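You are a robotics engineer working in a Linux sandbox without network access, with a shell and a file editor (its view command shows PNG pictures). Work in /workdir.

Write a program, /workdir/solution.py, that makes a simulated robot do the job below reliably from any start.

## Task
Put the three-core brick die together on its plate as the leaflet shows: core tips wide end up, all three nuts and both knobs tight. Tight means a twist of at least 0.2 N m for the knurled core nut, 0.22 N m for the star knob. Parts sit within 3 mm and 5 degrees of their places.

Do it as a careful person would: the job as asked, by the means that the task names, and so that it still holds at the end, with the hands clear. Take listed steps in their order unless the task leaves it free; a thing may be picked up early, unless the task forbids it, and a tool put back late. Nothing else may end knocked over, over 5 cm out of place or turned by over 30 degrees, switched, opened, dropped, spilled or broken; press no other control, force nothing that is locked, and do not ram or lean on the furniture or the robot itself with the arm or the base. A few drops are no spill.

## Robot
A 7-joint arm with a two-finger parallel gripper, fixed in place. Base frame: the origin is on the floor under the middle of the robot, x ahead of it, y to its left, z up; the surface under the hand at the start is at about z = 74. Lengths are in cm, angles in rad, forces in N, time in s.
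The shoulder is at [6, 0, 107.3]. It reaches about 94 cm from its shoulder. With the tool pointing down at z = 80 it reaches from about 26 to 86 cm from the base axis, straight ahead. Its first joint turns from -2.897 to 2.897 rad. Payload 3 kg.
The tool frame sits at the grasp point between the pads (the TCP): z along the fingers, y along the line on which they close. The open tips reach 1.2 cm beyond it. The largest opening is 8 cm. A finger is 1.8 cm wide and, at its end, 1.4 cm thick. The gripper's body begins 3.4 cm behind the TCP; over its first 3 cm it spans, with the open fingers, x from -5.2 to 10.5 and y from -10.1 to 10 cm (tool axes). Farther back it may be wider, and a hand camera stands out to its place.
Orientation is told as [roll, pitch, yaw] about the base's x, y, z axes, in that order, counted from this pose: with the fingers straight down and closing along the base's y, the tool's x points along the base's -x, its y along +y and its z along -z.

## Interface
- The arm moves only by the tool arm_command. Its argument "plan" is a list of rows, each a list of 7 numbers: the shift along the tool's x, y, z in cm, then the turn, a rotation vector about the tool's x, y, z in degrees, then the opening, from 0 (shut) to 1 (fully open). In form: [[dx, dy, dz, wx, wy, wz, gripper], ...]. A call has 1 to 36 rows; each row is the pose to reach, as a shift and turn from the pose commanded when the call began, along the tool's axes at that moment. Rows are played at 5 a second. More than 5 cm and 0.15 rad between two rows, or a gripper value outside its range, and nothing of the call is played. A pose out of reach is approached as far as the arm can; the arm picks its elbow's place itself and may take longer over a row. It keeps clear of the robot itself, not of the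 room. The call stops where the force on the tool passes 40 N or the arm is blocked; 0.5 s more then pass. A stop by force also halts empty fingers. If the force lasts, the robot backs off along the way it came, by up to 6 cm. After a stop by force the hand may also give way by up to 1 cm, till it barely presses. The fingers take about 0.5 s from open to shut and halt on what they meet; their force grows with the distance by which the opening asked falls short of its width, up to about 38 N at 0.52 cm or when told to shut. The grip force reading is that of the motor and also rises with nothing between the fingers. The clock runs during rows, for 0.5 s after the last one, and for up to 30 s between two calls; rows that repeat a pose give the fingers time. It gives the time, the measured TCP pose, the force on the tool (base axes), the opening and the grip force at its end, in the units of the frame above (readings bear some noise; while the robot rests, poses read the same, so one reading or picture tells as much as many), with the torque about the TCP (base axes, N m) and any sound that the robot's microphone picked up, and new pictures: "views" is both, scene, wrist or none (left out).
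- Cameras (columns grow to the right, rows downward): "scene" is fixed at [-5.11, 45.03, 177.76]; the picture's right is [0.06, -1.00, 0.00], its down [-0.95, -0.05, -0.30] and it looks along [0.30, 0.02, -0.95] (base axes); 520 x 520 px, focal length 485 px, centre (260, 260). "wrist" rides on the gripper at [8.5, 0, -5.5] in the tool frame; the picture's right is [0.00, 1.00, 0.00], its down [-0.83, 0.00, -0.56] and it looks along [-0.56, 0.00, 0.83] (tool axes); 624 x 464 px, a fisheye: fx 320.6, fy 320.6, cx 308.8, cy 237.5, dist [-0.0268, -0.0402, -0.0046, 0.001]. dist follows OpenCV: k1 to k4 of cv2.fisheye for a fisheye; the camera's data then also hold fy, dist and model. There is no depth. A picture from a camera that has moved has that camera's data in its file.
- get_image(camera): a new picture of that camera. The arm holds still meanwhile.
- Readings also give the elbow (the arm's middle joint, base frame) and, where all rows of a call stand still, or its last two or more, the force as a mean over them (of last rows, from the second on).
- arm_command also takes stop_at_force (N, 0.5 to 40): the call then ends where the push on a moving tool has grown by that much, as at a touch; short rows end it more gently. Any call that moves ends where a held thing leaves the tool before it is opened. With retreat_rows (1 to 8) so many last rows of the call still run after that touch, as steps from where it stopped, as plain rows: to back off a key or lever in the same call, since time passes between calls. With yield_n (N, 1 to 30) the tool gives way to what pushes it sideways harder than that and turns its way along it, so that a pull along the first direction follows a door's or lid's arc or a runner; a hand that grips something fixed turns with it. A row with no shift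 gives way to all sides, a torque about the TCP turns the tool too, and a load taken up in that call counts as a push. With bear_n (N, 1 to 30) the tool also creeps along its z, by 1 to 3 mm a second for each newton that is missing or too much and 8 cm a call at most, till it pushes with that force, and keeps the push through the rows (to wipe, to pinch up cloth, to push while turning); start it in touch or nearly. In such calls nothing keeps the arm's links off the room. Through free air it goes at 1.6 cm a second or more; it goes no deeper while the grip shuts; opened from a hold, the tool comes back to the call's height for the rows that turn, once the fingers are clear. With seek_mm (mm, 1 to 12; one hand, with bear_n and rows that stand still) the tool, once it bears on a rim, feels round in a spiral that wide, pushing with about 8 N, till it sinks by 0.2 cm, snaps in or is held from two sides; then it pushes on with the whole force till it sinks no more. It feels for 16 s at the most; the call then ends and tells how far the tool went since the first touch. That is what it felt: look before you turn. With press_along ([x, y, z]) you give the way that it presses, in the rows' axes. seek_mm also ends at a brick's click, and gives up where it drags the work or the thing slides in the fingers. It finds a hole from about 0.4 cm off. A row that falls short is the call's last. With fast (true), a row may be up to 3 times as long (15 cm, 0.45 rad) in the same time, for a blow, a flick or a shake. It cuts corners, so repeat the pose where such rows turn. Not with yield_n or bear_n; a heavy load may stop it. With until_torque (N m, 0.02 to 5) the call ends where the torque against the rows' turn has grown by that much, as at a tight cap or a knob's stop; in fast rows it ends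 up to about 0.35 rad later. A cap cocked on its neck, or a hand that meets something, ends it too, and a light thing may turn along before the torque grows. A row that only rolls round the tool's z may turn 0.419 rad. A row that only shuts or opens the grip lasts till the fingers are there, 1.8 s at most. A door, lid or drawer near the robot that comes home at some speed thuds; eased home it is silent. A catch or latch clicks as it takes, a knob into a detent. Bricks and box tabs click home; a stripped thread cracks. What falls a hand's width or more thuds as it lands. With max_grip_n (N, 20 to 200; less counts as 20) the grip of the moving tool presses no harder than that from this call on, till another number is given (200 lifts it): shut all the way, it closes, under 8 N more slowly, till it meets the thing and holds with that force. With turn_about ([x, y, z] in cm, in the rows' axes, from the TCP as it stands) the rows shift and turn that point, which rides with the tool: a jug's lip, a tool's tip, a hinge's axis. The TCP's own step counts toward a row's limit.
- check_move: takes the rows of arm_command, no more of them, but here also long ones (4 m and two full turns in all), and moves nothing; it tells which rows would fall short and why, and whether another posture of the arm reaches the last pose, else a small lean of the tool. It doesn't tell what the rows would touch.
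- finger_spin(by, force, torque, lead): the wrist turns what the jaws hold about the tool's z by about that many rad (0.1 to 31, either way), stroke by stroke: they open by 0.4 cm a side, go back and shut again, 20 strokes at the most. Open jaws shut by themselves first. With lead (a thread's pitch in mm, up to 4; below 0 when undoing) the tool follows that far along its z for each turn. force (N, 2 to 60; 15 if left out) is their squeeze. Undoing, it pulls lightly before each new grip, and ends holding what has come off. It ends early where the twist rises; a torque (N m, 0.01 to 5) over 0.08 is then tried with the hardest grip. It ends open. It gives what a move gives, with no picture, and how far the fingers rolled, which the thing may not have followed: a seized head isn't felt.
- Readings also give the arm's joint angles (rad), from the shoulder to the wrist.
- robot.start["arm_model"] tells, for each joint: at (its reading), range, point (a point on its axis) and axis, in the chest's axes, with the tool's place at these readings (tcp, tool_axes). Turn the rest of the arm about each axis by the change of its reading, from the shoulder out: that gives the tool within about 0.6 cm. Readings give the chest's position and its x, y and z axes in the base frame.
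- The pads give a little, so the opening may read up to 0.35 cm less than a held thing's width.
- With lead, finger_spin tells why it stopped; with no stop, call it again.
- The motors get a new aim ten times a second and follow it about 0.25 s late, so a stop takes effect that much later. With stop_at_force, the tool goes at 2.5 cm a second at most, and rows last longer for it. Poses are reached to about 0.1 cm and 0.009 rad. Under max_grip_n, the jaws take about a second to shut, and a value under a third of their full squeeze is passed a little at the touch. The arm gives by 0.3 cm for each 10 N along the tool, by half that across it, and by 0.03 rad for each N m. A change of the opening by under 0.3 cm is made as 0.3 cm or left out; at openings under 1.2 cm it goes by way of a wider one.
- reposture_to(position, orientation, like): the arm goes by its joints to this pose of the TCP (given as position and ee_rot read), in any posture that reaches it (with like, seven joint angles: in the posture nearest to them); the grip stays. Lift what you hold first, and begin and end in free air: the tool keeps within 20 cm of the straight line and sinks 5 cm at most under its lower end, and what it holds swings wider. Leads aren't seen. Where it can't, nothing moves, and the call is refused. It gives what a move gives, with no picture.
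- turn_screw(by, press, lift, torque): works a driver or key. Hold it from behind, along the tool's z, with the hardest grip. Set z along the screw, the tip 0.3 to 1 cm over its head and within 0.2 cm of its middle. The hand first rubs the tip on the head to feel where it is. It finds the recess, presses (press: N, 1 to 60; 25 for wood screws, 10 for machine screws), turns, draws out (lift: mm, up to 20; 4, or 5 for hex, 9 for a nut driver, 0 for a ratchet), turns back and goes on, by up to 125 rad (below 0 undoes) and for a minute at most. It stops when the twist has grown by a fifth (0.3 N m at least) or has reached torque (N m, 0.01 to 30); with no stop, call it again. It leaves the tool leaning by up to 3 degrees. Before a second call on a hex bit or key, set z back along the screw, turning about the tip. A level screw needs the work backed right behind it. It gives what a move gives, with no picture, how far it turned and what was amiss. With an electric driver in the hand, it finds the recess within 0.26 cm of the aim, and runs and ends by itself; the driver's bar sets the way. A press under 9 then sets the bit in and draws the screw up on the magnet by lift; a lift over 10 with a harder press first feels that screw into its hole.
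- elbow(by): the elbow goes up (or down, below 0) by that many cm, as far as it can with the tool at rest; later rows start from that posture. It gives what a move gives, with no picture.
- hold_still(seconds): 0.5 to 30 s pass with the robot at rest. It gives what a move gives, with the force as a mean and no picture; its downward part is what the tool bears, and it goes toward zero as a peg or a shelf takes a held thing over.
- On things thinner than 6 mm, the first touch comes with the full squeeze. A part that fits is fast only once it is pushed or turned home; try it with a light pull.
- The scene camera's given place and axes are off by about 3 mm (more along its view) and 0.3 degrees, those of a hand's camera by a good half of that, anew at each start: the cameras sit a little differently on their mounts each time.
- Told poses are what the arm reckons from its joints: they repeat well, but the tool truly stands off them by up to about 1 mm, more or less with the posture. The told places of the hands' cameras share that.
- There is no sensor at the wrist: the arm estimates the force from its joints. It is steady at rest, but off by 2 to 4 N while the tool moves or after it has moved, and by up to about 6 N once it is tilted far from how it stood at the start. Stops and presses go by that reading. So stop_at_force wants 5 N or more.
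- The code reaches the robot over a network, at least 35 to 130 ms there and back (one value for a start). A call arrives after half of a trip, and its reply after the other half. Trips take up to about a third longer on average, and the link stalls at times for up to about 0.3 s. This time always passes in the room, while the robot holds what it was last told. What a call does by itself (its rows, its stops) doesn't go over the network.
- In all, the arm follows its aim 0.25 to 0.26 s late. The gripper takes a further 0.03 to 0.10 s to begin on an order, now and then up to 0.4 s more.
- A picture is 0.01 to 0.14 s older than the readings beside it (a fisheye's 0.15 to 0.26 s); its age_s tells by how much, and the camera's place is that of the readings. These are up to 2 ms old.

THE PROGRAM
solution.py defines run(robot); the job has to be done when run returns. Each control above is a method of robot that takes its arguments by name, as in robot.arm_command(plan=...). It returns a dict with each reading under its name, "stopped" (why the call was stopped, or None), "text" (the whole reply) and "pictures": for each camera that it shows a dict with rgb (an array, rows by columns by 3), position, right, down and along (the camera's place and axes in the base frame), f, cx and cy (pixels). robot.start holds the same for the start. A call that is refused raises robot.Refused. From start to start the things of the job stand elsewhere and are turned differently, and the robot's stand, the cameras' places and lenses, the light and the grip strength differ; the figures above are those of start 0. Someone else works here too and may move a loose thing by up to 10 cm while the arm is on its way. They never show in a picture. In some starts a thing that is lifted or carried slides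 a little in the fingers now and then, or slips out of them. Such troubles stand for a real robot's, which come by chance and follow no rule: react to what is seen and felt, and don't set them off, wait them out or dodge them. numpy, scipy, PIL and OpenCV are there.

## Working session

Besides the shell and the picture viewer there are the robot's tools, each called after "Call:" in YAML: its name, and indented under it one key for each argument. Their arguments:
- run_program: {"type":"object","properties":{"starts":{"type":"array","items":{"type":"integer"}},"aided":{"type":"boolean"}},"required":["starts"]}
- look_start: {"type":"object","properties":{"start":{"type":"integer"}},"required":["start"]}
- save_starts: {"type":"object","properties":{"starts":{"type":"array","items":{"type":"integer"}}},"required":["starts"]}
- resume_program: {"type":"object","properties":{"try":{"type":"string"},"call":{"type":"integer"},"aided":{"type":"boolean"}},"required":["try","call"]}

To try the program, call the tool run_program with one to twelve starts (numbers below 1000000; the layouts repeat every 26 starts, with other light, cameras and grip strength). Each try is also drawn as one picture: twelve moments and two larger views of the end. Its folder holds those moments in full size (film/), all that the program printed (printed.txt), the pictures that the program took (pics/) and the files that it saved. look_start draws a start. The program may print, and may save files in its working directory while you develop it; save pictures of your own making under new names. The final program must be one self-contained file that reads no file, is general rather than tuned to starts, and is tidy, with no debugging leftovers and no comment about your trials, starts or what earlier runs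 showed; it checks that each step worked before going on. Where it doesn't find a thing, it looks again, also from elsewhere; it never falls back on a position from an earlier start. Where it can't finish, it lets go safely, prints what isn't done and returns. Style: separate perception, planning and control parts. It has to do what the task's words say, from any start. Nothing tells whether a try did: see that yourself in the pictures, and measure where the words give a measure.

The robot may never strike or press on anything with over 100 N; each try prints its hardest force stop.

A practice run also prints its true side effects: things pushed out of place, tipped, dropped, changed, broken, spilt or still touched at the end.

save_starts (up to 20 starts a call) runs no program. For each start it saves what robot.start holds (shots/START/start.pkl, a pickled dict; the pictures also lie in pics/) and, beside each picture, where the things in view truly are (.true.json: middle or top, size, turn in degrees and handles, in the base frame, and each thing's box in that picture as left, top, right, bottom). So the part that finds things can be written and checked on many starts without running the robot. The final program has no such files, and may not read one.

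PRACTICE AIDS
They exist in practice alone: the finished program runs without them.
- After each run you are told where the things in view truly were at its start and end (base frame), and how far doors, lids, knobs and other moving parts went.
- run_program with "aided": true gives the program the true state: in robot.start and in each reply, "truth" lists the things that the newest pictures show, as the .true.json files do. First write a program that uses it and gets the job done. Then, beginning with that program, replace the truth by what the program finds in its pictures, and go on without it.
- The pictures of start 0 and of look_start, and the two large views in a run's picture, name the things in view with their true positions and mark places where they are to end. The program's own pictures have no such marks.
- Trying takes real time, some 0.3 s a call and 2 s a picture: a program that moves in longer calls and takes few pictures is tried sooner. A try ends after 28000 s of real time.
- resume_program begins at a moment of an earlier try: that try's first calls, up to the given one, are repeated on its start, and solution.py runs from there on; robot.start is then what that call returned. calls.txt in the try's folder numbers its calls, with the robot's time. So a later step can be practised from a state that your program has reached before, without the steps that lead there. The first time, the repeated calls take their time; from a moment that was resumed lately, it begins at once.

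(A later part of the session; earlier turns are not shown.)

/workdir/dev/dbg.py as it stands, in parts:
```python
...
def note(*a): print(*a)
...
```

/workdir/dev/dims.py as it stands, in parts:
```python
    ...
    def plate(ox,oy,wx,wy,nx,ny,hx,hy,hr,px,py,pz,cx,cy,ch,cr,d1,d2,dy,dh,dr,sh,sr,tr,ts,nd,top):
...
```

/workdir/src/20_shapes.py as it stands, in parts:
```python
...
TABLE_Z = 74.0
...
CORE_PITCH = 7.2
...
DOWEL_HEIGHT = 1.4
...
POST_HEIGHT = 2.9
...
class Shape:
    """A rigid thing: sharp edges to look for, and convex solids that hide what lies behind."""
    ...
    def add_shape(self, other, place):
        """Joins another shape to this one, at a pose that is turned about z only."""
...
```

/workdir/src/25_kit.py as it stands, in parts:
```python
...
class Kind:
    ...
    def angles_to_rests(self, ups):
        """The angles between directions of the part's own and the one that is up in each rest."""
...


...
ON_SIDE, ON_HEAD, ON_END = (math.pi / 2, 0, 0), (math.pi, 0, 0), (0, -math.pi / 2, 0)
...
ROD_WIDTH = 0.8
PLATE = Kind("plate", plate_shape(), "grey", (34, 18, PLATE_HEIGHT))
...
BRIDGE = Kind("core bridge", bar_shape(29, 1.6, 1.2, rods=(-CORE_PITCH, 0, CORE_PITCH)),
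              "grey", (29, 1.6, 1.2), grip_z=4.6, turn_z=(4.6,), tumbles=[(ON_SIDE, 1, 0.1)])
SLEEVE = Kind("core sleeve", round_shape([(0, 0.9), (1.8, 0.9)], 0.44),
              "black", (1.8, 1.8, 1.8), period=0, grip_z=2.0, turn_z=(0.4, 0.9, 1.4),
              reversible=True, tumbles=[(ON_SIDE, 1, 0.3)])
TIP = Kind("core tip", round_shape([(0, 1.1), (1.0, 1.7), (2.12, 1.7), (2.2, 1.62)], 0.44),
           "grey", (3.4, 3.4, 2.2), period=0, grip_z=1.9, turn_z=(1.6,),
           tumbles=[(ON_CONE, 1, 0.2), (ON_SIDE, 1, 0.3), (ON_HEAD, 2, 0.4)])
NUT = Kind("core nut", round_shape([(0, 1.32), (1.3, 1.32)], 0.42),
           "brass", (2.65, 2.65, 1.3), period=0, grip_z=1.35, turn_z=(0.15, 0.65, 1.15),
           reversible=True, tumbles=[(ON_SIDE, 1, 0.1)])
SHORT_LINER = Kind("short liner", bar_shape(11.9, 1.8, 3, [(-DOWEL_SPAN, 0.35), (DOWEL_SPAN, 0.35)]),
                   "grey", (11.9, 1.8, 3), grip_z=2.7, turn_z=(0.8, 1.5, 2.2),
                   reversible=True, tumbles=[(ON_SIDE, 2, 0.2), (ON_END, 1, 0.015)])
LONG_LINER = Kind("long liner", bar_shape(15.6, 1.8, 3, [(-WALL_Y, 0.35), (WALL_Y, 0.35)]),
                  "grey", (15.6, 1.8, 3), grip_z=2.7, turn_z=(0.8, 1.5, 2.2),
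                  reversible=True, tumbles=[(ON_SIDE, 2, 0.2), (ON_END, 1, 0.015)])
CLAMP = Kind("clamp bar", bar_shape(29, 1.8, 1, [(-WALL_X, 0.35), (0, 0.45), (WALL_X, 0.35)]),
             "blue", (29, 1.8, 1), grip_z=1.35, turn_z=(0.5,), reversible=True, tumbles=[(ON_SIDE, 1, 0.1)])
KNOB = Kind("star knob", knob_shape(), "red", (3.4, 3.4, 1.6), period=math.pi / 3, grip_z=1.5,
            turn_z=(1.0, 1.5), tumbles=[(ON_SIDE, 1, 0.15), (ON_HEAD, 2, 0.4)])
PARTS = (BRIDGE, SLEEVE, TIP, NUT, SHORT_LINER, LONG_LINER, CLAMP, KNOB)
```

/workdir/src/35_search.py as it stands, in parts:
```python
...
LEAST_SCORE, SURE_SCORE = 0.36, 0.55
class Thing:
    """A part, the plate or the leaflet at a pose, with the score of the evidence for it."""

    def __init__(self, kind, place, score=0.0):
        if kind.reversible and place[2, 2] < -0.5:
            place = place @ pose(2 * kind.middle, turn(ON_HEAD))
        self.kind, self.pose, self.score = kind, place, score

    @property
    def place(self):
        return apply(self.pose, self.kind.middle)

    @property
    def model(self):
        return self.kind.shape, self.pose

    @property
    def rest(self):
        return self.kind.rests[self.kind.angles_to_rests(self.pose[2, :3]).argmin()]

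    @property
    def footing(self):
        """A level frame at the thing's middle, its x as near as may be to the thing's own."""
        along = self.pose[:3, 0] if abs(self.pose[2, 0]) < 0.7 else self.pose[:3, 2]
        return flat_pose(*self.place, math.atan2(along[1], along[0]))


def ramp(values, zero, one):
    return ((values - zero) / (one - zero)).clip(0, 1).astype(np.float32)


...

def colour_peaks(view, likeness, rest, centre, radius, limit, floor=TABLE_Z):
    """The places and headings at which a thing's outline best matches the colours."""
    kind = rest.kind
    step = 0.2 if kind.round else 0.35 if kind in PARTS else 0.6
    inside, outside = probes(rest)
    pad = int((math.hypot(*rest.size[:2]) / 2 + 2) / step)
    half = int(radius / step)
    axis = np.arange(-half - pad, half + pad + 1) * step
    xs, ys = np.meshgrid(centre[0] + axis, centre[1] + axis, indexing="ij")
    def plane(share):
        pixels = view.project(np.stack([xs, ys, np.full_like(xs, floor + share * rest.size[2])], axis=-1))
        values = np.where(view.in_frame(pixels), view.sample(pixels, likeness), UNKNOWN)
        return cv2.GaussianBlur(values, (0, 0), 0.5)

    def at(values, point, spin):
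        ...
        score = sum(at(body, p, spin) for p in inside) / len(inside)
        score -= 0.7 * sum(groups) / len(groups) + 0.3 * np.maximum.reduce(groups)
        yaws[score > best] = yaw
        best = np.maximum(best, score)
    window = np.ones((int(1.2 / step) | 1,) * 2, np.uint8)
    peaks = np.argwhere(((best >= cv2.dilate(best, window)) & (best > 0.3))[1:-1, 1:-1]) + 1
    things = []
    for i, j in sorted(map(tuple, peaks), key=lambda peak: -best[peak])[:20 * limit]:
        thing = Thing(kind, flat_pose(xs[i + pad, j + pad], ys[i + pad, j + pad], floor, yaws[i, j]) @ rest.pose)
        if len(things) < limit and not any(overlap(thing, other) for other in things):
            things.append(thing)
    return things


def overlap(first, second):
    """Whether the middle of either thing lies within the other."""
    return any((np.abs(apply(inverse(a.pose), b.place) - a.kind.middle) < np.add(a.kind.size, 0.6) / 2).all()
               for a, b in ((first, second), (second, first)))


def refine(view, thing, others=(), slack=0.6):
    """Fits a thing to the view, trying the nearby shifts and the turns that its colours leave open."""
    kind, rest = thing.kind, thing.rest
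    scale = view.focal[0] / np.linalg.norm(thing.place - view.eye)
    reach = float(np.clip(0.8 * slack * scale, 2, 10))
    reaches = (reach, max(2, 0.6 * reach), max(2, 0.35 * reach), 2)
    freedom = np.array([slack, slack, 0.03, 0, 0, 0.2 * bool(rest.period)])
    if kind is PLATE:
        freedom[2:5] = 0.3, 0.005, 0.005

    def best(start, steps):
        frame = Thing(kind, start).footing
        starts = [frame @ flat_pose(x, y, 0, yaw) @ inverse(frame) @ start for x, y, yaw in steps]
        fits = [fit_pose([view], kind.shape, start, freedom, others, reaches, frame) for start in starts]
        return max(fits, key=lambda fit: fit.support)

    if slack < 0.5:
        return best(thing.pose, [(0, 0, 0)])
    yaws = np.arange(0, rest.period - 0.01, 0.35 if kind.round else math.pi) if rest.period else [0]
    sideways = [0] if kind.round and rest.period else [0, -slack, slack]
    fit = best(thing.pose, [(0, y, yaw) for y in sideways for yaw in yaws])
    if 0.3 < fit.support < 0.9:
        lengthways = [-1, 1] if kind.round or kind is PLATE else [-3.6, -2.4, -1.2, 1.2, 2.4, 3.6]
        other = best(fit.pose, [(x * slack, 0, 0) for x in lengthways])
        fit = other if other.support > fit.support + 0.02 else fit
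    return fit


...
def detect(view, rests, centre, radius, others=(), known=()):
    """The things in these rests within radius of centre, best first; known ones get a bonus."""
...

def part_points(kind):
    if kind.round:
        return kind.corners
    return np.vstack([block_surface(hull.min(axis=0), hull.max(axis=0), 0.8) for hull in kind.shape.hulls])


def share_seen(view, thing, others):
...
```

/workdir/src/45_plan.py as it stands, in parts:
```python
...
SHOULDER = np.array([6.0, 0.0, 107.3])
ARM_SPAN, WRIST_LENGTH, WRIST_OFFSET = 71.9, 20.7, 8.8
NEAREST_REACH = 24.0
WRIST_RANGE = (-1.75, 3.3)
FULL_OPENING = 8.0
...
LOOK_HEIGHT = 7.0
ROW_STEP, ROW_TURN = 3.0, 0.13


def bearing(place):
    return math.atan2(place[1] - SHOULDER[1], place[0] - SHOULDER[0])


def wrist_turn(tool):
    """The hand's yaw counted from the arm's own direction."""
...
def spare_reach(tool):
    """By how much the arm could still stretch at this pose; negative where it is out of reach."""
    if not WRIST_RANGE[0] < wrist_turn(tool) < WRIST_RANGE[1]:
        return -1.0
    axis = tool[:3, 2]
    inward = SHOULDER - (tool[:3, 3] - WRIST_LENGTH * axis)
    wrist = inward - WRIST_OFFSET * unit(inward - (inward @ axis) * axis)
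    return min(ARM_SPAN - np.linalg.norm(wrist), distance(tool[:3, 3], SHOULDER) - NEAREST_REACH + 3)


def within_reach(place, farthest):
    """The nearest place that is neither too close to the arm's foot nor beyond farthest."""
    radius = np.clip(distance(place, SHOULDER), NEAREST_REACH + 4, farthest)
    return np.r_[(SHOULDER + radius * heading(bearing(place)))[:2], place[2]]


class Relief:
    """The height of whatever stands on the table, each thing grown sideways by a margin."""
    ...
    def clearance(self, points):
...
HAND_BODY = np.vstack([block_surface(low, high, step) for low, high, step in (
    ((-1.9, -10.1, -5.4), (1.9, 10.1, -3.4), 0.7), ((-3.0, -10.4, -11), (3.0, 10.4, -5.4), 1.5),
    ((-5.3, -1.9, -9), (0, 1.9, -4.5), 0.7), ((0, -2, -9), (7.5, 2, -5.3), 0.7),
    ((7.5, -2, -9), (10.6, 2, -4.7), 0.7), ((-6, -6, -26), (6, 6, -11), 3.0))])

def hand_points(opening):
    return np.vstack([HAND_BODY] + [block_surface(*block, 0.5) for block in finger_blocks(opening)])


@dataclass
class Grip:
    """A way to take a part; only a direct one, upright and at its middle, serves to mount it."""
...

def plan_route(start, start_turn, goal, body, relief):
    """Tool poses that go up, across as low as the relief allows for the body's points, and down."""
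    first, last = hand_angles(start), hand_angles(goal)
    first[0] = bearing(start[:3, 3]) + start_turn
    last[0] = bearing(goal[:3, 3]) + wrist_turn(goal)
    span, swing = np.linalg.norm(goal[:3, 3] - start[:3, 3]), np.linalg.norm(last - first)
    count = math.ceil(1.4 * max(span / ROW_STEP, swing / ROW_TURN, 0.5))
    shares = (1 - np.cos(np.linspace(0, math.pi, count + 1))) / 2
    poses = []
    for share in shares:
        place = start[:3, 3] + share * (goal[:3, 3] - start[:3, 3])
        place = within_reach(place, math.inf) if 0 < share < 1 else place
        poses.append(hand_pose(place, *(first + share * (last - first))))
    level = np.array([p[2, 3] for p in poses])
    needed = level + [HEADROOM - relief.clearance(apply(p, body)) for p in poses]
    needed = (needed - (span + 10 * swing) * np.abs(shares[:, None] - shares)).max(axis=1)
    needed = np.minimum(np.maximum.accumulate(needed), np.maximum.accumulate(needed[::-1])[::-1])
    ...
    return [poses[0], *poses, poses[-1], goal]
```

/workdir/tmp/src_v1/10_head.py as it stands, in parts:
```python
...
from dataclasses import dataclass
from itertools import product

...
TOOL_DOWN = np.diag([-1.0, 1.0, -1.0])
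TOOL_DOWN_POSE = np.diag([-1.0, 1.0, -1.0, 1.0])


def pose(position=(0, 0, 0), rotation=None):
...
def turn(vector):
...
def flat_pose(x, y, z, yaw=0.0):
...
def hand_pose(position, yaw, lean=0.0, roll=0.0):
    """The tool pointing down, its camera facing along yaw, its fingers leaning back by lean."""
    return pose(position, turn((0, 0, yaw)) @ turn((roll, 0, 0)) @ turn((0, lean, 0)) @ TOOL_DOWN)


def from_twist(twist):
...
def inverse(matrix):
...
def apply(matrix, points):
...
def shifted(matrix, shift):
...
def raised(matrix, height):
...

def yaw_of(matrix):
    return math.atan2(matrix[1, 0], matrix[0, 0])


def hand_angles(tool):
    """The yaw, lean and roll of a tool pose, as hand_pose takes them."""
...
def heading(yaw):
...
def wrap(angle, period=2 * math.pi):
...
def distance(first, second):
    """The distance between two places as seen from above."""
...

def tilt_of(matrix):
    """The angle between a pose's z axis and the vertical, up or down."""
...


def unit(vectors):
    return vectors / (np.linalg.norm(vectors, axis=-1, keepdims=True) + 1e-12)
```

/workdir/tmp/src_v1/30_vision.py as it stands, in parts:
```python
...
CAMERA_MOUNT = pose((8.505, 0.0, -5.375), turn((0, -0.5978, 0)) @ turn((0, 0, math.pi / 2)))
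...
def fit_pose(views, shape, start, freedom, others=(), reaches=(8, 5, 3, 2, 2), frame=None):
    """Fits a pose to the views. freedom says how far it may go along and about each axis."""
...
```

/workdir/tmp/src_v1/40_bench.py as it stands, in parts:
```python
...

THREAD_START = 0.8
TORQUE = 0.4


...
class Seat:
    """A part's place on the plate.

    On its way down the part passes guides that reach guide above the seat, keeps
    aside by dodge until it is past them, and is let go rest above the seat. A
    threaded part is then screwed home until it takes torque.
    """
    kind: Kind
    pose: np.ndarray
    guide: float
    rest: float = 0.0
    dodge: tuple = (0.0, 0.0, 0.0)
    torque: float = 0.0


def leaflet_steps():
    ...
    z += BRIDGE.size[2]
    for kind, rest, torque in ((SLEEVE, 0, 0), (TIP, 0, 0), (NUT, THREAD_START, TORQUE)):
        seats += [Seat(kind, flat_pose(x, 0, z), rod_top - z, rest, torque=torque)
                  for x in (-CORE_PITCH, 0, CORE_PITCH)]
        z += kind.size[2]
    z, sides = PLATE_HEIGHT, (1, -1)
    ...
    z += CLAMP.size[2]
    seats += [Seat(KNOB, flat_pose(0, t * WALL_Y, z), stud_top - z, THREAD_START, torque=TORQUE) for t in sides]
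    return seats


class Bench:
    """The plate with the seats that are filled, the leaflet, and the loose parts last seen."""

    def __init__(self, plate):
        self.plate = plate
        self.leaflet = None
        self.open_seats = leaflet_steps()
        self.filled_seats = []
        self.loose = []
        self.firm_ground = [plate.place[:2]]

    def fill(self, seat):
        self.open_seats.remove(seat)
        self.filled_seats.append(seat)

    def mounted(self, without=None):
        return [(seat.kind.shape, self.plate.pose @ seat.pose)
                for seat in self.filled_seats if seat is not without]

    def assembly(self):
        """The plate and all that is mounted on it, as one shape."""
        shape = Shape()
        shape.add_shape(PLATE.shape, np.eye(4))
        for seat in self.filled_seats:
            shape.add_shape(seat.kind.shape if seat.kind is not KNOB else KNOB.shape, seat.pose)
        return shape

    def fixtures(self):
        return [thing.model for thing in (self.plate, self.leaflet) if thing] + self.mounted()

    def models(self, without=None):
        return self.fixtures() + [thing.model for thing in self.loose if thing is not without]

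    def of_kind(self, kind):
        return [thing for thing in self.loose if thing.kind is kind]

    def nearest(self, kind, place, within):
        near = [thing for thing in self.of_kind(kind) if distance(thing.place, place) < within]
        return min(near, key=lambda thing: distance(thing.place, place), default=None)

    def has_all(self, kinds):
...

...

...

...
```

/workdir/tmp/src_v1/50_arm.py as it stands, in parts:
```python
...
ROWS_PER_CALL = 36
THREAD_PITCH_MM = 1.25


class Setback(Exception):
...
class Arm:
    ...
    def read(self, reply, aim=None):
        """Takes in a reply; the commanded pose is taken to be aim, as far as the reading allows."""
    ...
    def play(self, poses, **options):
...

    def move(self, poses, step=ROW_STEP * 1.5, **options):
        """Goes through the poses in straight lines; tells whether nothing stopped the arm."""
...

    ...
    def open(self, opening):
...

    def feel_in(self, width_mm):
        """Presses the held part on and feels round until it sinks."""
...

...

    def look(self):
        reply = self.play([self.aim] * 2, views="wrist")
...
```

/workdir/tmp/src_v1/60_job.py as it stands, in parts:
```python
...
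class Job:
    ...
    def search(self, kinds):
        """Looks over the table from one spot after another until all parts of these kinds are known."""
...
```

View /workdir/tmp/a.png

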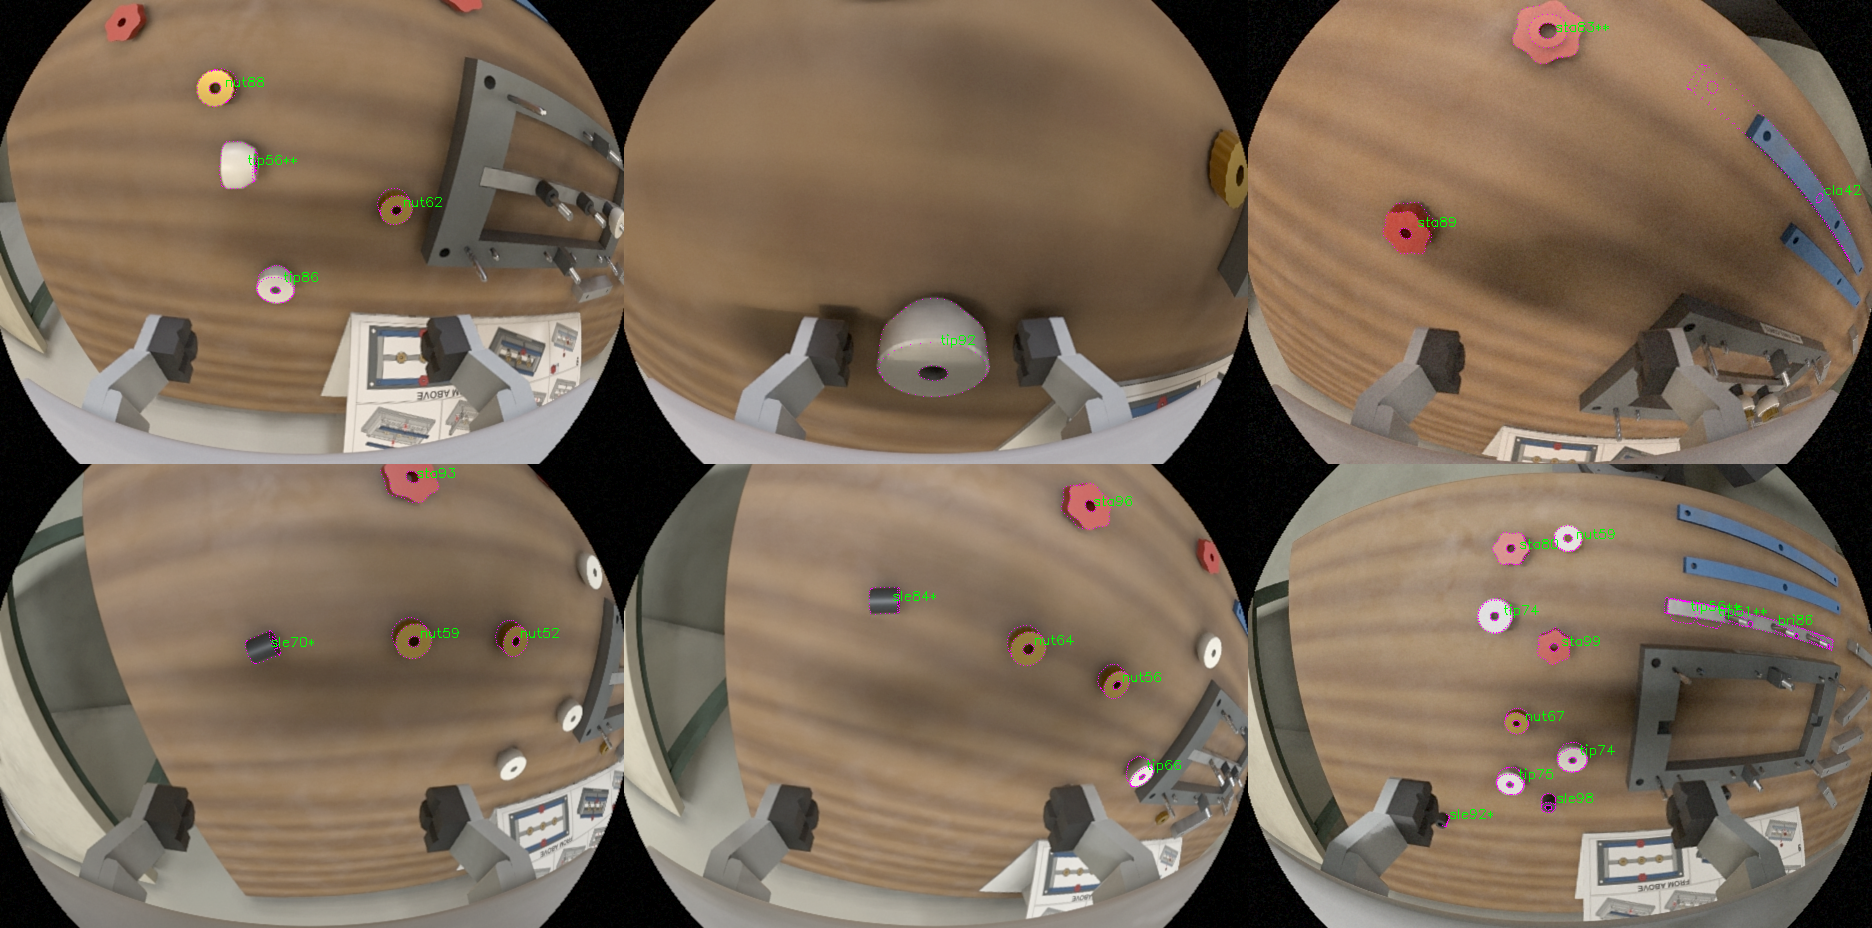

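```bash
cd /workdir; python - <<'E'
s=open('src/10_head.py').read()
a=s.index('def tilt_of'); b=s.index('def unit')
s=s[:a]+s[b:]
s=s.replace('''def yaw_of(matrix):
    return math.atan2(matrix[1, 0], matrix[0, 0])
''','''def azimuth(vector):
    return math.atan2(vector[1], vector[0])


def yaw_of(matrix):
    return azimuth(matrix[:3, 0])
''')
s=s.replace("TOOL_DOWN_POSE = np.diag([-1.0, 1.0, -1.0, 1.0])\n","")
s=s.replace('"""The tool pointing down, its camera facing along yaw, its fingers leaning back by lean."""','"""The tool pointing down, its camera looking along yaw, its fingers leaning towards the camera."""')
open('src/10_head.py','w').write(s)

s=open('src/25_kit.py').read()
s=s.replace("grip_z=1.35, turn_z=(0.5,), reversible=True, tumbles=[(ON_SIDE, 1, 0.1)])","grip_z=1.35, reversible=True)")
s=s.replace("grip_z=1.9, turn_z=(1.6,),","grip_z=1.9, turn_z=(1.2, 1.6),")
s=s.replace("turn_z=(1.0, 1.5), tumbles=[(ON_SIDE, 1, 0.15)","turn_z=(0.6, 1.0, 1.5), tumbles=[(ON_SIDE, 1, 0.2)")
open('src/25_kit.py','w').write(s)

s=open('src/35_search.py').read()
a=s.index('    @property\n    def footing'); b=s.index('def ramp')
s=s[:a]+'''    @property
    def footing(self):
        """The level frame on the table under the thing's middle, from which its rest is counted."""
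        rest = self.rest
        axis = 2 if rest.lying else 0
        yaw = azimuth(self.pose[:3, axis]) - azimuth(rest.pose[:3, axis])
        return flat_pose(*self.place[:2], TABLE_Z, yaw)


'''+s[b:]
a=s.index('def overlap'); b=s.index('def refine')
s=s[:a]+'''def overlap(first, second):
    """Whether the middle of either thing lies within the other, as seen from above."""
    if distance(first.place, second.place) > max(first.kind.size + second.kind.size):
        return False
    return any((np.abs(apply(inverse(a.footing), b.place)) < a.rest.size / 2 + 0.3)[:2].all()
               for a, b in ((first, second), (second, first)))


'''+s[b:]
s=s.replace("def colour_peaks(view, likeness, rest, centre, radius, limit, floor=TABLE_Z):","def colour_peaks(view, likeness, rest, centre, radius, limit):")
s=s.replace("np.full_like(xs, floor + share * rest.size[2])], axis=-1))","np.full_like(xs, TABLE_Z + share * rest.size[2])], axis=-1))")
s=s.replace("""        thing = Thing(kind, flat_pose(xs[i + pad, j + pad], ys[i + pad, j + pad], floor, yaws[i, j]) @ rest.pose)
""","""        footing = flat_pose(xs[i + pad, j + pad], ys[i + pad, j + pad], TABLE_Z, yaws[i, j])
        thing = Thing(kind, footing @ rest.pose)
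""")
s+='''def fit_on_seat(view, kind, home, guide, others):
    """The best fit of a part at the pose home, or else caught higher up on the guides there."""
    freedom = np.array([0.08, 0.08, 0.3, 0.005, 0.005, 0.2 if kind is KNOB else 0.003])
    spins = (0, -0.35, 0.35) if kind is KNOB else (0,)

    def best(starts):
        fits = [fit_pose([view], kind.shape, home @ start @ flat_pose(0, 0, 0, spin), freedom, others)
                for start in starts for spin in spins]
        return max(fits, key=lambda fit: fit.support * (fit.count >= 15))

    fit = best([np.eye(4)])
    if fit.support > 0.7:
        return fit
    slants = (0,) if kind.round else (0, -1, 1)
    caught = best([from_twist((0, 0, z, 0, 2 * slant * z / kind.size[0], 0))
                   for z in np.arange(0.4, guide, 0.4) for slant in slants])
    return caught if caught.support > fit.support + 0.15 else fit


'''
open('src/35_search.py','w').write(s)

s=open('src/40_bench.py').read()
s=s.replace("THREAD_START = 0.8\nTORQUE = 0.4\n","THREAD_START = 0.8\n")
s=s.replace('''    On its way down the part passes guides that reach guide above the seat, keeps
    aside by dodge until it is past them, and is let go rest above the seat. A
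    threaded part is then screwed home until it takes torque.
    """
    kind: Kind
    pose: np.ndarray
    guide: float
    rest: float = 0.0
    dodge: tuple = (0.0, 0.0, 0.0)
    torque: float = 0.0
''','''    On its way down the part passes guides that reach guide above the seat, and keeps
    aside by dodge until it is past the post. It comes to a stop thread above the
    seat, and is screwed home from there.
    """
    kind: Kind
    pose: np.ndarray
    guide: float
    thread: float = 0.0
    dodge: tuple = (0.0, 0.0, 0.0)
''')
s=s.replace('''    for kind, rest, torque in ((SLEEVE, 0, 0), (TIP, 0, 0), (NUT, THREAD_START, TORQUE)):
        seats += [Seat(kind, flat_pose(x, 0, z), rod_top - z, rest, torque=torque)
                  for x in (-CORE_PITCH, 0, CORE_PITCH)]
''','''    for kind, thread in ((SLEEVE, 0), (TIP, 0), (NUT, THREAD_START)):
        seats += [Seat(kind, flat_pose(x, 0, z), rod_top - z, thread) for x in (-CORE_PITCH, 0, CORE_PITCH)]
''')
s=s.replace("THREAD_START, torque=TORQUE) for t","THREAD_START) for t")
a=s.index('class Bench')
s=s[:a]+'''class Bench:
    """The plate with the seats that are filled, the leaflet, and the loose parts last seen.

    Parts of the kinds in fallen may lie in any of their rests; failures holds the
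    tool poses that did not work out in the present step.
    """

    def __init__(self, plate, leaflet):
        self.plate, self.leaflet = plate, leaflet
        self.open_seats, self.filled_seats = leaflet_steps(), []
        self.loose, self.fallen, self.failures = [], set(), []
        self.firm_ground = list(apply(plate.pose, PLATE.corners)[:, :2])

    def fill(self, seat):
        self.open_seats.remove(seat)
        self.filled_seats.append(seat)
        self.failures = []

    def assembly(self):
        """The plate and all that is mounted on it, as one shape."""
        shape = Shape()
        shape.add_shape(PLATE.shape, np.eye(4))
        for seat in self.filled_seats:
            shape.add_shape(seat.kind.shape, seat.pose)
        return shape

    def fixtures(self):
        return [(self.assembly(), self.plate.pose), self.leaflet.model]

    def models(self, without=None):
        return self.fixtures() + [thing.model for thing in self.loose if thing is not without]

    def wanted(self, kind):
        return sum(seat.kind is kind for seat in self.open_seats)

    def of_kind(self, kind):
        return [thing for thing in self.loose if thing.kind is kind]

    def sure_of(self, kind):
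        return sum(thing.score > SURE_SCORE for thing in self.of_kind(kind))

    def nearest(self, kind, place, within):
        near = [thing for thing in self.of_kind(kind) if distance(thing.place, place) < within]
        return min(near, key=lambda thing: distance(thing.place, place), default=None)

    def tallest_loose(self):
        """The height that a part may have which has been moved without being seen."""
        return max([seat.kind.size[2] for seat in self.open_seats], default=0)

    def failures_like(self, tool):
        return sum(np.abs(tool - failure)[:2].max() < 0.4 for failure in self.failures)

    def on_open_table(self, thing):
        """Whether a thing is outside the plate and among places where others have stood."""
        hull = cv2.convexHull(np.array(self.firm_ground, np.float32))
        ends = apply(thing.footing, [(side * thing.rest.size[0] / 2, 0, 0) for side in (-1, 1)])
        inside = min(cv2.pointPolygonTest(hull, (float(x), float(y)), True) for x, y, _ in ends)
        return inside > (2 if thing.kind.round else -1) and not overlap(thing, self.plate)

    def update(self, view, centre, radius):
        """Replaces what was known about the parts around centre by what the view shows."""
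        fixtures = self.fixtures()
        rests = [rest for kind in PARTS if self.wanted(kind)
                 for rest in (kind.rests if kind in self.fallen else [kind.upright])]
        found = detect(view, rests, centre, radius, fixtures, self.loose)
        unseen = [old for old in self.loose if distance(old.place, centre) > radius - 1
                  or share_seen(view, old, self.models(without=old)) < 0.5]
        found = [new for new in found if new.score > 0.65 and share_seen(view, new, fixtures) > 0.5
                 or not any(overlap(new, old) for old in unseen)]
        self.loose = found + [old for old in unseen if not any(overlap(new, old) for new in found)]
        self.firm_ground += [thing.place[:2] for thing in found if thing.score > 0.65]


'''
open('src/40_bench.py','w').write(s)

s=open('src/45_plan.py').read()
s=s.replace("ROW_STEP, ROW_TURN = 3.0, 0.13\n","ROW_TURN = 0.13\n")
s=s.replace("    return math.atan2(place[1] - SHOULDER[1], place[0] - SHOULDER[0])","    return azimuth(place - SHOULDER)")
a=s.index('    if not WRIST_RANGE[0] <'); b=s.index('def within_reach')
s=s[:a]+'''    place, axis = tool[:3, 3], tool[:3, 2]
    radius, outward = distance(place, SHOULDER), axis @ heading(bearing(place))
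    if not WRIST_RANGE[0] < wrist_turn(tool) < WRIST_RANGE[1] or outward > radius / 110:
        return -1.0
    inward = SHOULDER - (place - WRIST_LENGTH * axis)
    wrist = inward - WRIST_OFFSET * unit(inward - (inward @ axis) * axis)
    return min(ARM_SPAN - np.linalg.norm(wrist), radius - NEAREST_REACH + 3)


'''+s[b:]
a=s.index('@dataclass\nclass Grip'); b=s.index('def plan_route')
s=s[:a]+'''LEANS = np.arange(-80, 126) / 100
UPS_IN_TOOL = np.c_[np.sin(LEANS), 0 * LEANS, -np.cos(LEANS)]
HAND_DEPTHS = -(hand_points(0) @ UPS_IN_TOOL.T).min(axis=0)


@dataclass
class Landing:
    """How to put a held part down: the hand's lean and height, and the regrips to get it upright."""
    lean: float
    height: float
    regrips: int
    cost: float


@dataclass
class Grip:
    """A way to take a part, which then has to be put down and taken again regrips times."""
    thing: Thing
    tool: np.ndarray
    opening: float
    width: float
    regrips: int
    cost: float


@dataclass
class Push:
    """A way to slide a part over the table with the finger tips, from tool to end."""
    thing: Thing
    tool: np.ndarray
    opening: float
    end: np.ndarray


def settle_in_jaws(kind, in_hand):
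    """How a part lies once the jaws have shut on it: square to the pads and midway between them."""
    across = np.abs(in_hand[1, :3]).argmax()
    if across < 2 and (kind.round or kind is BRIDGE):
        axis, keep = in_hand[:3, 2], (1, 0, 1)
    else:
        axis, keep = in_hand[:3, across], (0, 1, 0)
    normal = np.cross(axis, unit(axis * keep))
    settled = pose(rotation=turn(unit(normal) * math.asin(np.linalg.norm(normal)))) @ in_hand
    return shifted(settled, -apply(settled, kind.middle) * (0, 1, 0))


def plan_landing(kind, in_hand):
    """The lean of the hand that leaves a held part on the table as near to upright as may be."""
    depths = -(apply(in_hand, kind.corners) @ UPS_IN_TOOL.T).min(axis=0)
    drops = (HAND_DEPTHS + 0.15 - depths).clip(0)
    tilts = kind.angles_to_rests(UPS_IN_TOOL @ in_hand[:3, :3])
    unsafe = (tilts > [rest.settle for rest in kind.rests]) | (drops > 0.35)[:, None]
    regrips = [rest.regrips for rest in kind.rests] + 4 * unsafe
    costs = 8 * tilts + (np.abs(LEANS) + 5 * drops)[:, None]
    i, j = np.unravel_index((costs + 20 * regrips).argmin(), costs.shape)
    return Landing(LEANS[i], depths[i] + drops[i], regrips[i, j], costs[i, j])


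def jaw_lines(thing):
    """How the jaws can span a part: their direction, its width there, and the heights in it to grip at."""
    kind, rest, axes = thing.kind, thing.rest, thing.pose[:3, :3].T
    heights = (kind.grip_z,) if rest is kind.upright else kind.turn_z
    if kind is BRIDGE:
        return [(axes[0], ROD_WIDTH, heights)]
    if kind.round and not rest.lying:
        return [(heading(bearing(thing.place) + k * math.pi / 12), kind.size[0], heights) for k in range(12)]
    sideways = unit(np.cross(axes[2], (0, 0, 1))) if kind.round else axes[1]
    lines = [(sideways, kind.size[1], heights), (axes[2], kind.size[2], (kind.middle[2],))]
    return [line for line in lines if abs(line[0][2]) < 0.3]


def grip_poses(thing):
    """Tool poses that would grip the part: with its width, their awkwardness, and if it can be mounted so."""
    kind, upright = thing.kind, thing.rest is thing.kind.upright
    leans = (0, 0.15, -0.15, 0.3, -0.3, 0.45, 0.6) if upright else np.arange(-5, 13) / 10
    slides = (0,) if kind.round or kind is BRIDGE else (0, 2.5, -2.5, 4.5, -4.5)
    rolls = (0, 0.2, -0.2, 0.35, -0.35, 0.45, -0.45) if upright and kind in (SHORT_LINER, LONG_LINER) else (0,)
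    for across, width, heights in jaw_lines(thing):
        for side, z, lean, roll, slide in product((-1, 1), heights, leans, rolls, slides):
            yaw = azimuth(across) + side * math.pi / 2
            tool = hand_pose(apply(thing.pose, (slide, 0, z)), yaw, lean, roll)
            direct = upright and not lean and not roll and abs(slide) <= (0 if kind is CLAMP else 2.5)
            yield tool, width, 3 * abs(lean) + 8 * abs(roll) + 0.5 * abs(slide), direct


def plan_grips(bench, thing, hand_yaw, without=None):
    """The grips on a part that the arm can reach and that touch nothing else, best first."""
    kind, others = thing.kind, bench.models(without=without or thing)
    snug, roomy = (Relief(others, margin, floor=0) for margin in (0.25, 0.9))
    itself = Relief([thing.model], 0.25, floor=0)
    highest_lift = 0.45 if thing.rest is kind.upright else 0.9
    grips = []
    for tool, width, cost, direct in grip_poses(thing):
        spare = spare_reach(tool)
        lift = max(0.0, TABLE_Z + 0.2 - apply(tool, hand_points(width + 2.2))[:, 2].min())
        tool = raised(tool, lift)
        if spare < 0.3 or lift > highest_lift or itself.clearance(apply(tool, HAND_BODY)) < 0.3:
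            continue
        gap = next((gap for gap in (2.2, 1.0) if snug.clearance(apply(tool, hand_points(width + gap))) > 0.3), 0)
        if not gap:
            continue
        landing = None if direct else plan_landing(kind, settle_in_jaws(kind, inverse(tool) @ thing.pose))
        regrips = 0 if direct else 1 + landing.regrips
        sight = np.linspace(thing.place, apply(raised(tool, LOOK_HEIGHT), CAMERA_MOUNT[:3, 3]), 40)
        cost += 0 if direct else 6 * regrips - 3 + 0.5 * landing.cost + lift
        cost += 1.0 * (roomy.clearance(apply(tool, hand_points(width + gap))) < 0.6) + 0.5 * (gap < 2)
        cost += 1.5 * (snug.clearance(sight) < 0) + max(0, 1.5 - spare) + 3 * bench.failures_like(tool)
        cost += 0.15 * abs(wrist_turn(tool)) + 0.4 * abs(wrap(hand_angles(tool)[0] - hand_yaw))
        if regrips <= thing.rest.regrips + 1:
            grips.append(Grip(thing, tool, width + gap, width, regrips, cost))
    return sorted(grips, key=lambda grip: grip.cost)


def is_handy(bench, thing, without=None):
    """Whether a part can be gripped where it lies, with no regrip just to get it somewhere else."""
    return any(grip.regrips <= thing.rest.regrips for grip in plan_grips(bench, thing, 0, without))


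def plan_push(bench, thing):
    """The shortest push that brings a cramped part to where it is handy, or at least can be gripped."""
    kind, size = thing.kind, thing.rest.size
    relief = Relief(bench.models(without=thing), 0.25, floor=0)
    part = apply(thing.pose, part_points(kind))
    sides, second_best = 12 if kind.round else 4, None
    for length, side, back, lean in product((3, 6, 10), range(sides), (0, math.pi), (0, 0.2, -0.2)):
        yaw = yaw_of(thing.footing) + 2 * math.pi * side / sides
        broadside = not kind.round and side % 2
        opening = 6.0 if broadside else 0.4 * size[0] * kind.round
        behind = (size[1] if broadside else max(size[:2])) / 2 + 1.4
        place = thing.footing[:3, 3] - behind * heading(yaw) + (0, 0, 1.5 + abs(lean))
        start = hand_pose(place, yaw + back, lean)
        shifts = np.linspace(0, length + 0.5, 2 * length)[:, None] * heading(yaw)
        end, pushed = shifted(start, shifts[-1]), Thing(kind, shifted(thing.pose, length * heading(yaw)))
        if min(spare_reach(start), spare_reach(end)) < 0.3 or bench.failures_like(start):
            continue
        hand = apply(start, hand_points(opening))
        if bench.on_open_table(pushed) and all(relief.clearance(hand + shift) > 0.3 for shift in shifts) \\
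                and all(relief.clearance(part + shift) > -0.1 for shift in shifts[1:]):
            grips = plan_grips(bench, pushed, 0, without=thing)
            if any(grip.regrips <= thing.rest.regrips for grip in grips):
                return Push(thing, start, opening, end)
            second_best = second_best or (Push(thing, start, opening, end) if grips else None)
    return second_best


def plan_handling(bench, things, hand_yaw):
    """The best grip on any of these parts, or a push where that serves better; None if there is neither."""
    def cost(grip):
        return grip.cost + 0.02 * distance(grip.thing.place, SHOULDER) + 8 * max(0, 0.7 - grip.thing.score)

    grip = min((grip for thing in things for grip in plan_grips(bench, thing, hand_yaw)), key=cost, default=None)
    if grip is None or grip.regrips and grip.thing.kind is CLAMP:
        return next(filter(None, (plan_push(bench, thing) for thing in things)), grip)
    return grip


def plan_putting_down(bench, kind, in_hand, tool):
    """The nearest tool pose that leaves a held part handy on a free place, and the part as it will lie."""
    landing = plan_landing(kind, in_hand)
    relief = Relief(bench.models(), 1.4)
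    hand, part = hand_points(kind.size[1] + 2), apply(in_hand, part_points(kind))
    turns = [wrist_turn(tool)] * (abs(landing.lean) < 0.3) + [0, 1.5, -1.2, 2.8]
    steps = np.arange(-80, 81, 2.0)
    for step in sorted(product(steps, steps), key=lambda step: math.hypot(*step)):
        place = np.r_[tool[:2, 3] + step, TABLE_Z + landing.height]
        if not NEAREST_REACH + 8 < distance(place, SHOULDER) < 77:
            continue
        for turn_of_wrist in turns:
            put = hand_pose(place, bearing(place) + turn_of_wrist, landing.lean)
            if relief.clearance(apply(put, part)) < -0.05 or relief.clearance(apply(put, hand)) < 0:
                continue
            tilted = Thing(kind, put @ in_hand)
            thing = Thing(kind, tilted.footing @ tilted.rest.pose, 1.0)
            if spare_reach(put) > 1.5 and not bench.failures_like(put) and bench.on_open_table(thing) \\
                    and is_handy(bench, thing):
                return put, thing
    return None


def plan_mounting(bench, seat, in_hand, hand_yaw):
    """The seat's pose on the plate, turned so that the hand holds the part there with ease."""
    spins = np.arange(24) * math.pi / 12 if seat.kind.round else (0, math.pi)
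    away = yaw_of(bench.plate.pose) + math.pi / 2

    def cost(place):
        tool = bench.plate.pose @ place @ inverse(in_hand)
        yaw = hand_angles(tool)[0]
        return 10 * (spare_reach(tool) < 0) + abs(wrap(yaw - away)) + 0.3 * abs(wrap(yaw - hand_yaw))

    return min((seat.pose @ flat_pose(0, 0, 0, spin) for spin in spins), key=cost)


def turned_like(home, kind, held):
    """A part's pose on its seat, turned as near to the held part's as its symmetry allows."""
    yaw = yaw_of(inverse(home) @ held)
    return home @ flat_pose(0, 0, 0, yaw if kind.round else yaw - wrap(yaw, math.pi))


def way_in(seat, plate, home, in_hand):
    """Tool poses from above a seat's guides down to a little past where the part stops."""
    offsets = [np.add(seat.dodge, (0, 0, seat.guide + 0.4)), (0, 0, seat.thread - (0.25 if seat.thread else 0.1))]
    if any(seat.dodge):
        offsets[1:1] = [np.add(seat.dodge, (0, 0, POST_HEIGHT - 0.3)), (0, 0, DOWEL_HEIGHT + 0.3)]
    return [shifted(home, plate[:3, :3] @ offset) @ inverse(in_hand) for offset in offsets]


'''+s[b:]
s=s.replace("def plan_route(start, start_turn, goal, body, relief):","def plan_route(start, start_turn, goal, body, relief, step):")
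s=s.replace("span / ROW_STEP,","span / step,")
s=s.replace("def hand_points(opening):","@lru_cache(maxsize=32)\ndef hand_points(opening):")
open('src/45_plan.py','w').write(s)
s=open('src/10_head.py').read()
s=s.replace("from itertools import product","from functools import lru_cache\nfrom itertools import product")
open('src/10_head.py','w').write(s)
s=open('src/35_search.py').read()
s=s.replace("def part_points(kind):","@lru_cache(maxsize=None)\ndef part_points(kind):")
open('src/35_search.py','w').write(s)

s=open('src/50_arm.py').read()
s=s.replace("THREAD_PITCH_MM = 1.25\n","THREAD_PITCH_MM = 1.25\nTORQUE, LEAST_TWIST = 0.4, 0.26\n")
s=s.replace("step=ROW_STEP * 1.5,","step,")
a=s.index('    def feel_in'); b=s.index('    def look')
s=s[:a]+'''    def feel_in(self):
        """Presses the held part on and feels round until it sinks."""
        self.play([self.aim] * 3, bear_n=12, seek_mm=4)
        self.aim = self.tool

    def screw(self):
        """Screws on what is between the jaws and ends open; tells whether it has become tight."""
        self.held_width = None
        reply = self.read(self.robot.finger_spin(by=31, force=20, torque=TORQUE, lead=THREAD_PITCH_MM))
        self.opening = min(self.width, FULL_OPENING)
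        note('      spin', reply['time'], reply['fingers rolled'], reply['strokes'], reply['position'], reply['ee_rot'], self.width, reply['stopped'])  #dev
        reason = reply["stopped"] or ""
        twist = re.search(r"(\\d+\\.\\d+) N m", reason)
        return float(twist.group(1)) >= LEAST_TWIST if twist else "rose to the torque" in reason

'''+s[b:]
open('src/50_arm.py','w').write(s)
E
grep -h "spin" runs/012_start*/log.txt | sed 's/.*\] //' | sed 's/[0-9]\+\(\.[0-9]*\)\? rad/N rad/g' | sort | uniq -c | sort -rn | head -8 | cut -c1-260; grep -h "  plate 0" runs/012_start*/log.txt | awk '{print $2}' | sort -n | sed -n '1p;5p;20p;100p'; grep -h "in hand" runs/012_start*/log.txt | sed 's/in hand //' | awk '{for(i=1;i<=NF;i++) if($i=="firm"){print $(i-2),$(i-1),$(i+1)}}' | sort -k1,2 -k3n | awk '{k=$1" "$2; a[k]=a[k]" "$3} END{for(k in a) print k, a[k]}'
```

```text
     37 None
     15 the twist at the wrist rose to the torque asked for
      1 it turns too hard, or the strokes slip, at about 0.39 N m
      1 it turns too hard, or the strokes slip, at about 0.34 N m
0.64
0.66
0.69
0.78
short liner  0.26 0.26 0.29 0.31 0.45 0.46 0.61 0.66 0.67 0.68 0.69 0.69 0.75 0.75 0.76 0.77 0.81 0.84 0.85 0.86
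core sleeve  0.18 0.88 0.88 0.89 0.90 0.91 0.91 0.92 0.93 0.95 0.96
clamp bar  0.74 0.74 0.74 0.74 0.74 0.74 0.75 0.75 0.75 0.75 0.75 0.75 0.75 0.75 0.75 0.75 0.76 0.76 0.76 0.99 1.00 1.00 1.00
star knob  0.59 0.68 0.73 0.76 0.79 0.80
core nut  0.67 0.72 0.73 0.74 0.74 0.76 0.77 0.78 0.78 0.79 0.80 0.81
core tip  0.18 0.78 0.82 0.83 0.84 0.84 0.85 0.85 0.90 0.90 0.91 0.93
long liner  0.48 0.55 0.62 0.68 0.72 0.74 0.75 0.78
core bridge  0.25 0.66 0.73 0.75
```

```bash
cd /workdir; grep -H "in hand" runs/012_start*/log.txt | awk '{for(i=1;i<=NF;i++) if($i=="firm" && $(i+1)<0.6) print}' | cut -c10-170
```

```text
start1/log.txt:      in hand core bridge firm 0.25 [1 -2 1 2 3 -4] loose 0.72 [5 0 38 -2 -16 0]
start1/log.txt:      in hand core sleeve firm 0.18 [-0 -1 -0 0 -0 -0] loose 0.96 [1 -1 27 2 8 -0]
start1/log.txt:      in hand short liner firm 0.29 [-0 1 0 -0 -1 2] loose 0.75 [-4 -1 4 -4 -46 0]
start1/log.txt:      in hand short liner firm 0.45 [0 -1 -0 -0 -0 1] loose 0.76 [-5 -1 -5 -1 -9 1]
start2/log.txt:      in hand star knob firm 0.59 [1 2 2 -2 -0 207] loose 0.85 [-6 1 11 -9 -6 174]
start4/log.txt:      in hand short liner firm 0.26 [0 2 1 0 2 -2] loose 0.80 [-3 -2 32 -1 -3 0]
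start4/log.txt:      in hand short liner firm 0.26 [1 3 1 1 0 -1] loose 0.83 [-1 -3 33 -4 3 -1]
start4/log.txt:      in hand long liner firm 0.48 [1 1 0 0 -0 -0] loose 0.68 [1 -3 22 1 11 1]
start4/log.txt:      in hand long liner firm 0.55 [-0 -3 0 -0 1 1] loose 0.61 [-5 -4 4 -0 -12 -1]
start5/log.txt:      in hand core tip firm 0.18 [-1 -3 -1 0 -0 -0] loose 0.88 [2 0 -12 2 4 -0]
start5/log.txt:      in hand short liner firm 0.46 [-2 1 -2 -2 7 -0] loose 0.85 [-4 0 -7 -1 -4 0]
start5/log.txt:      in hand short liner firm 0.31 [-1 -0 -0 -0 -2 0] loose 0.94 [5 0 25 0 -1 -1]
```

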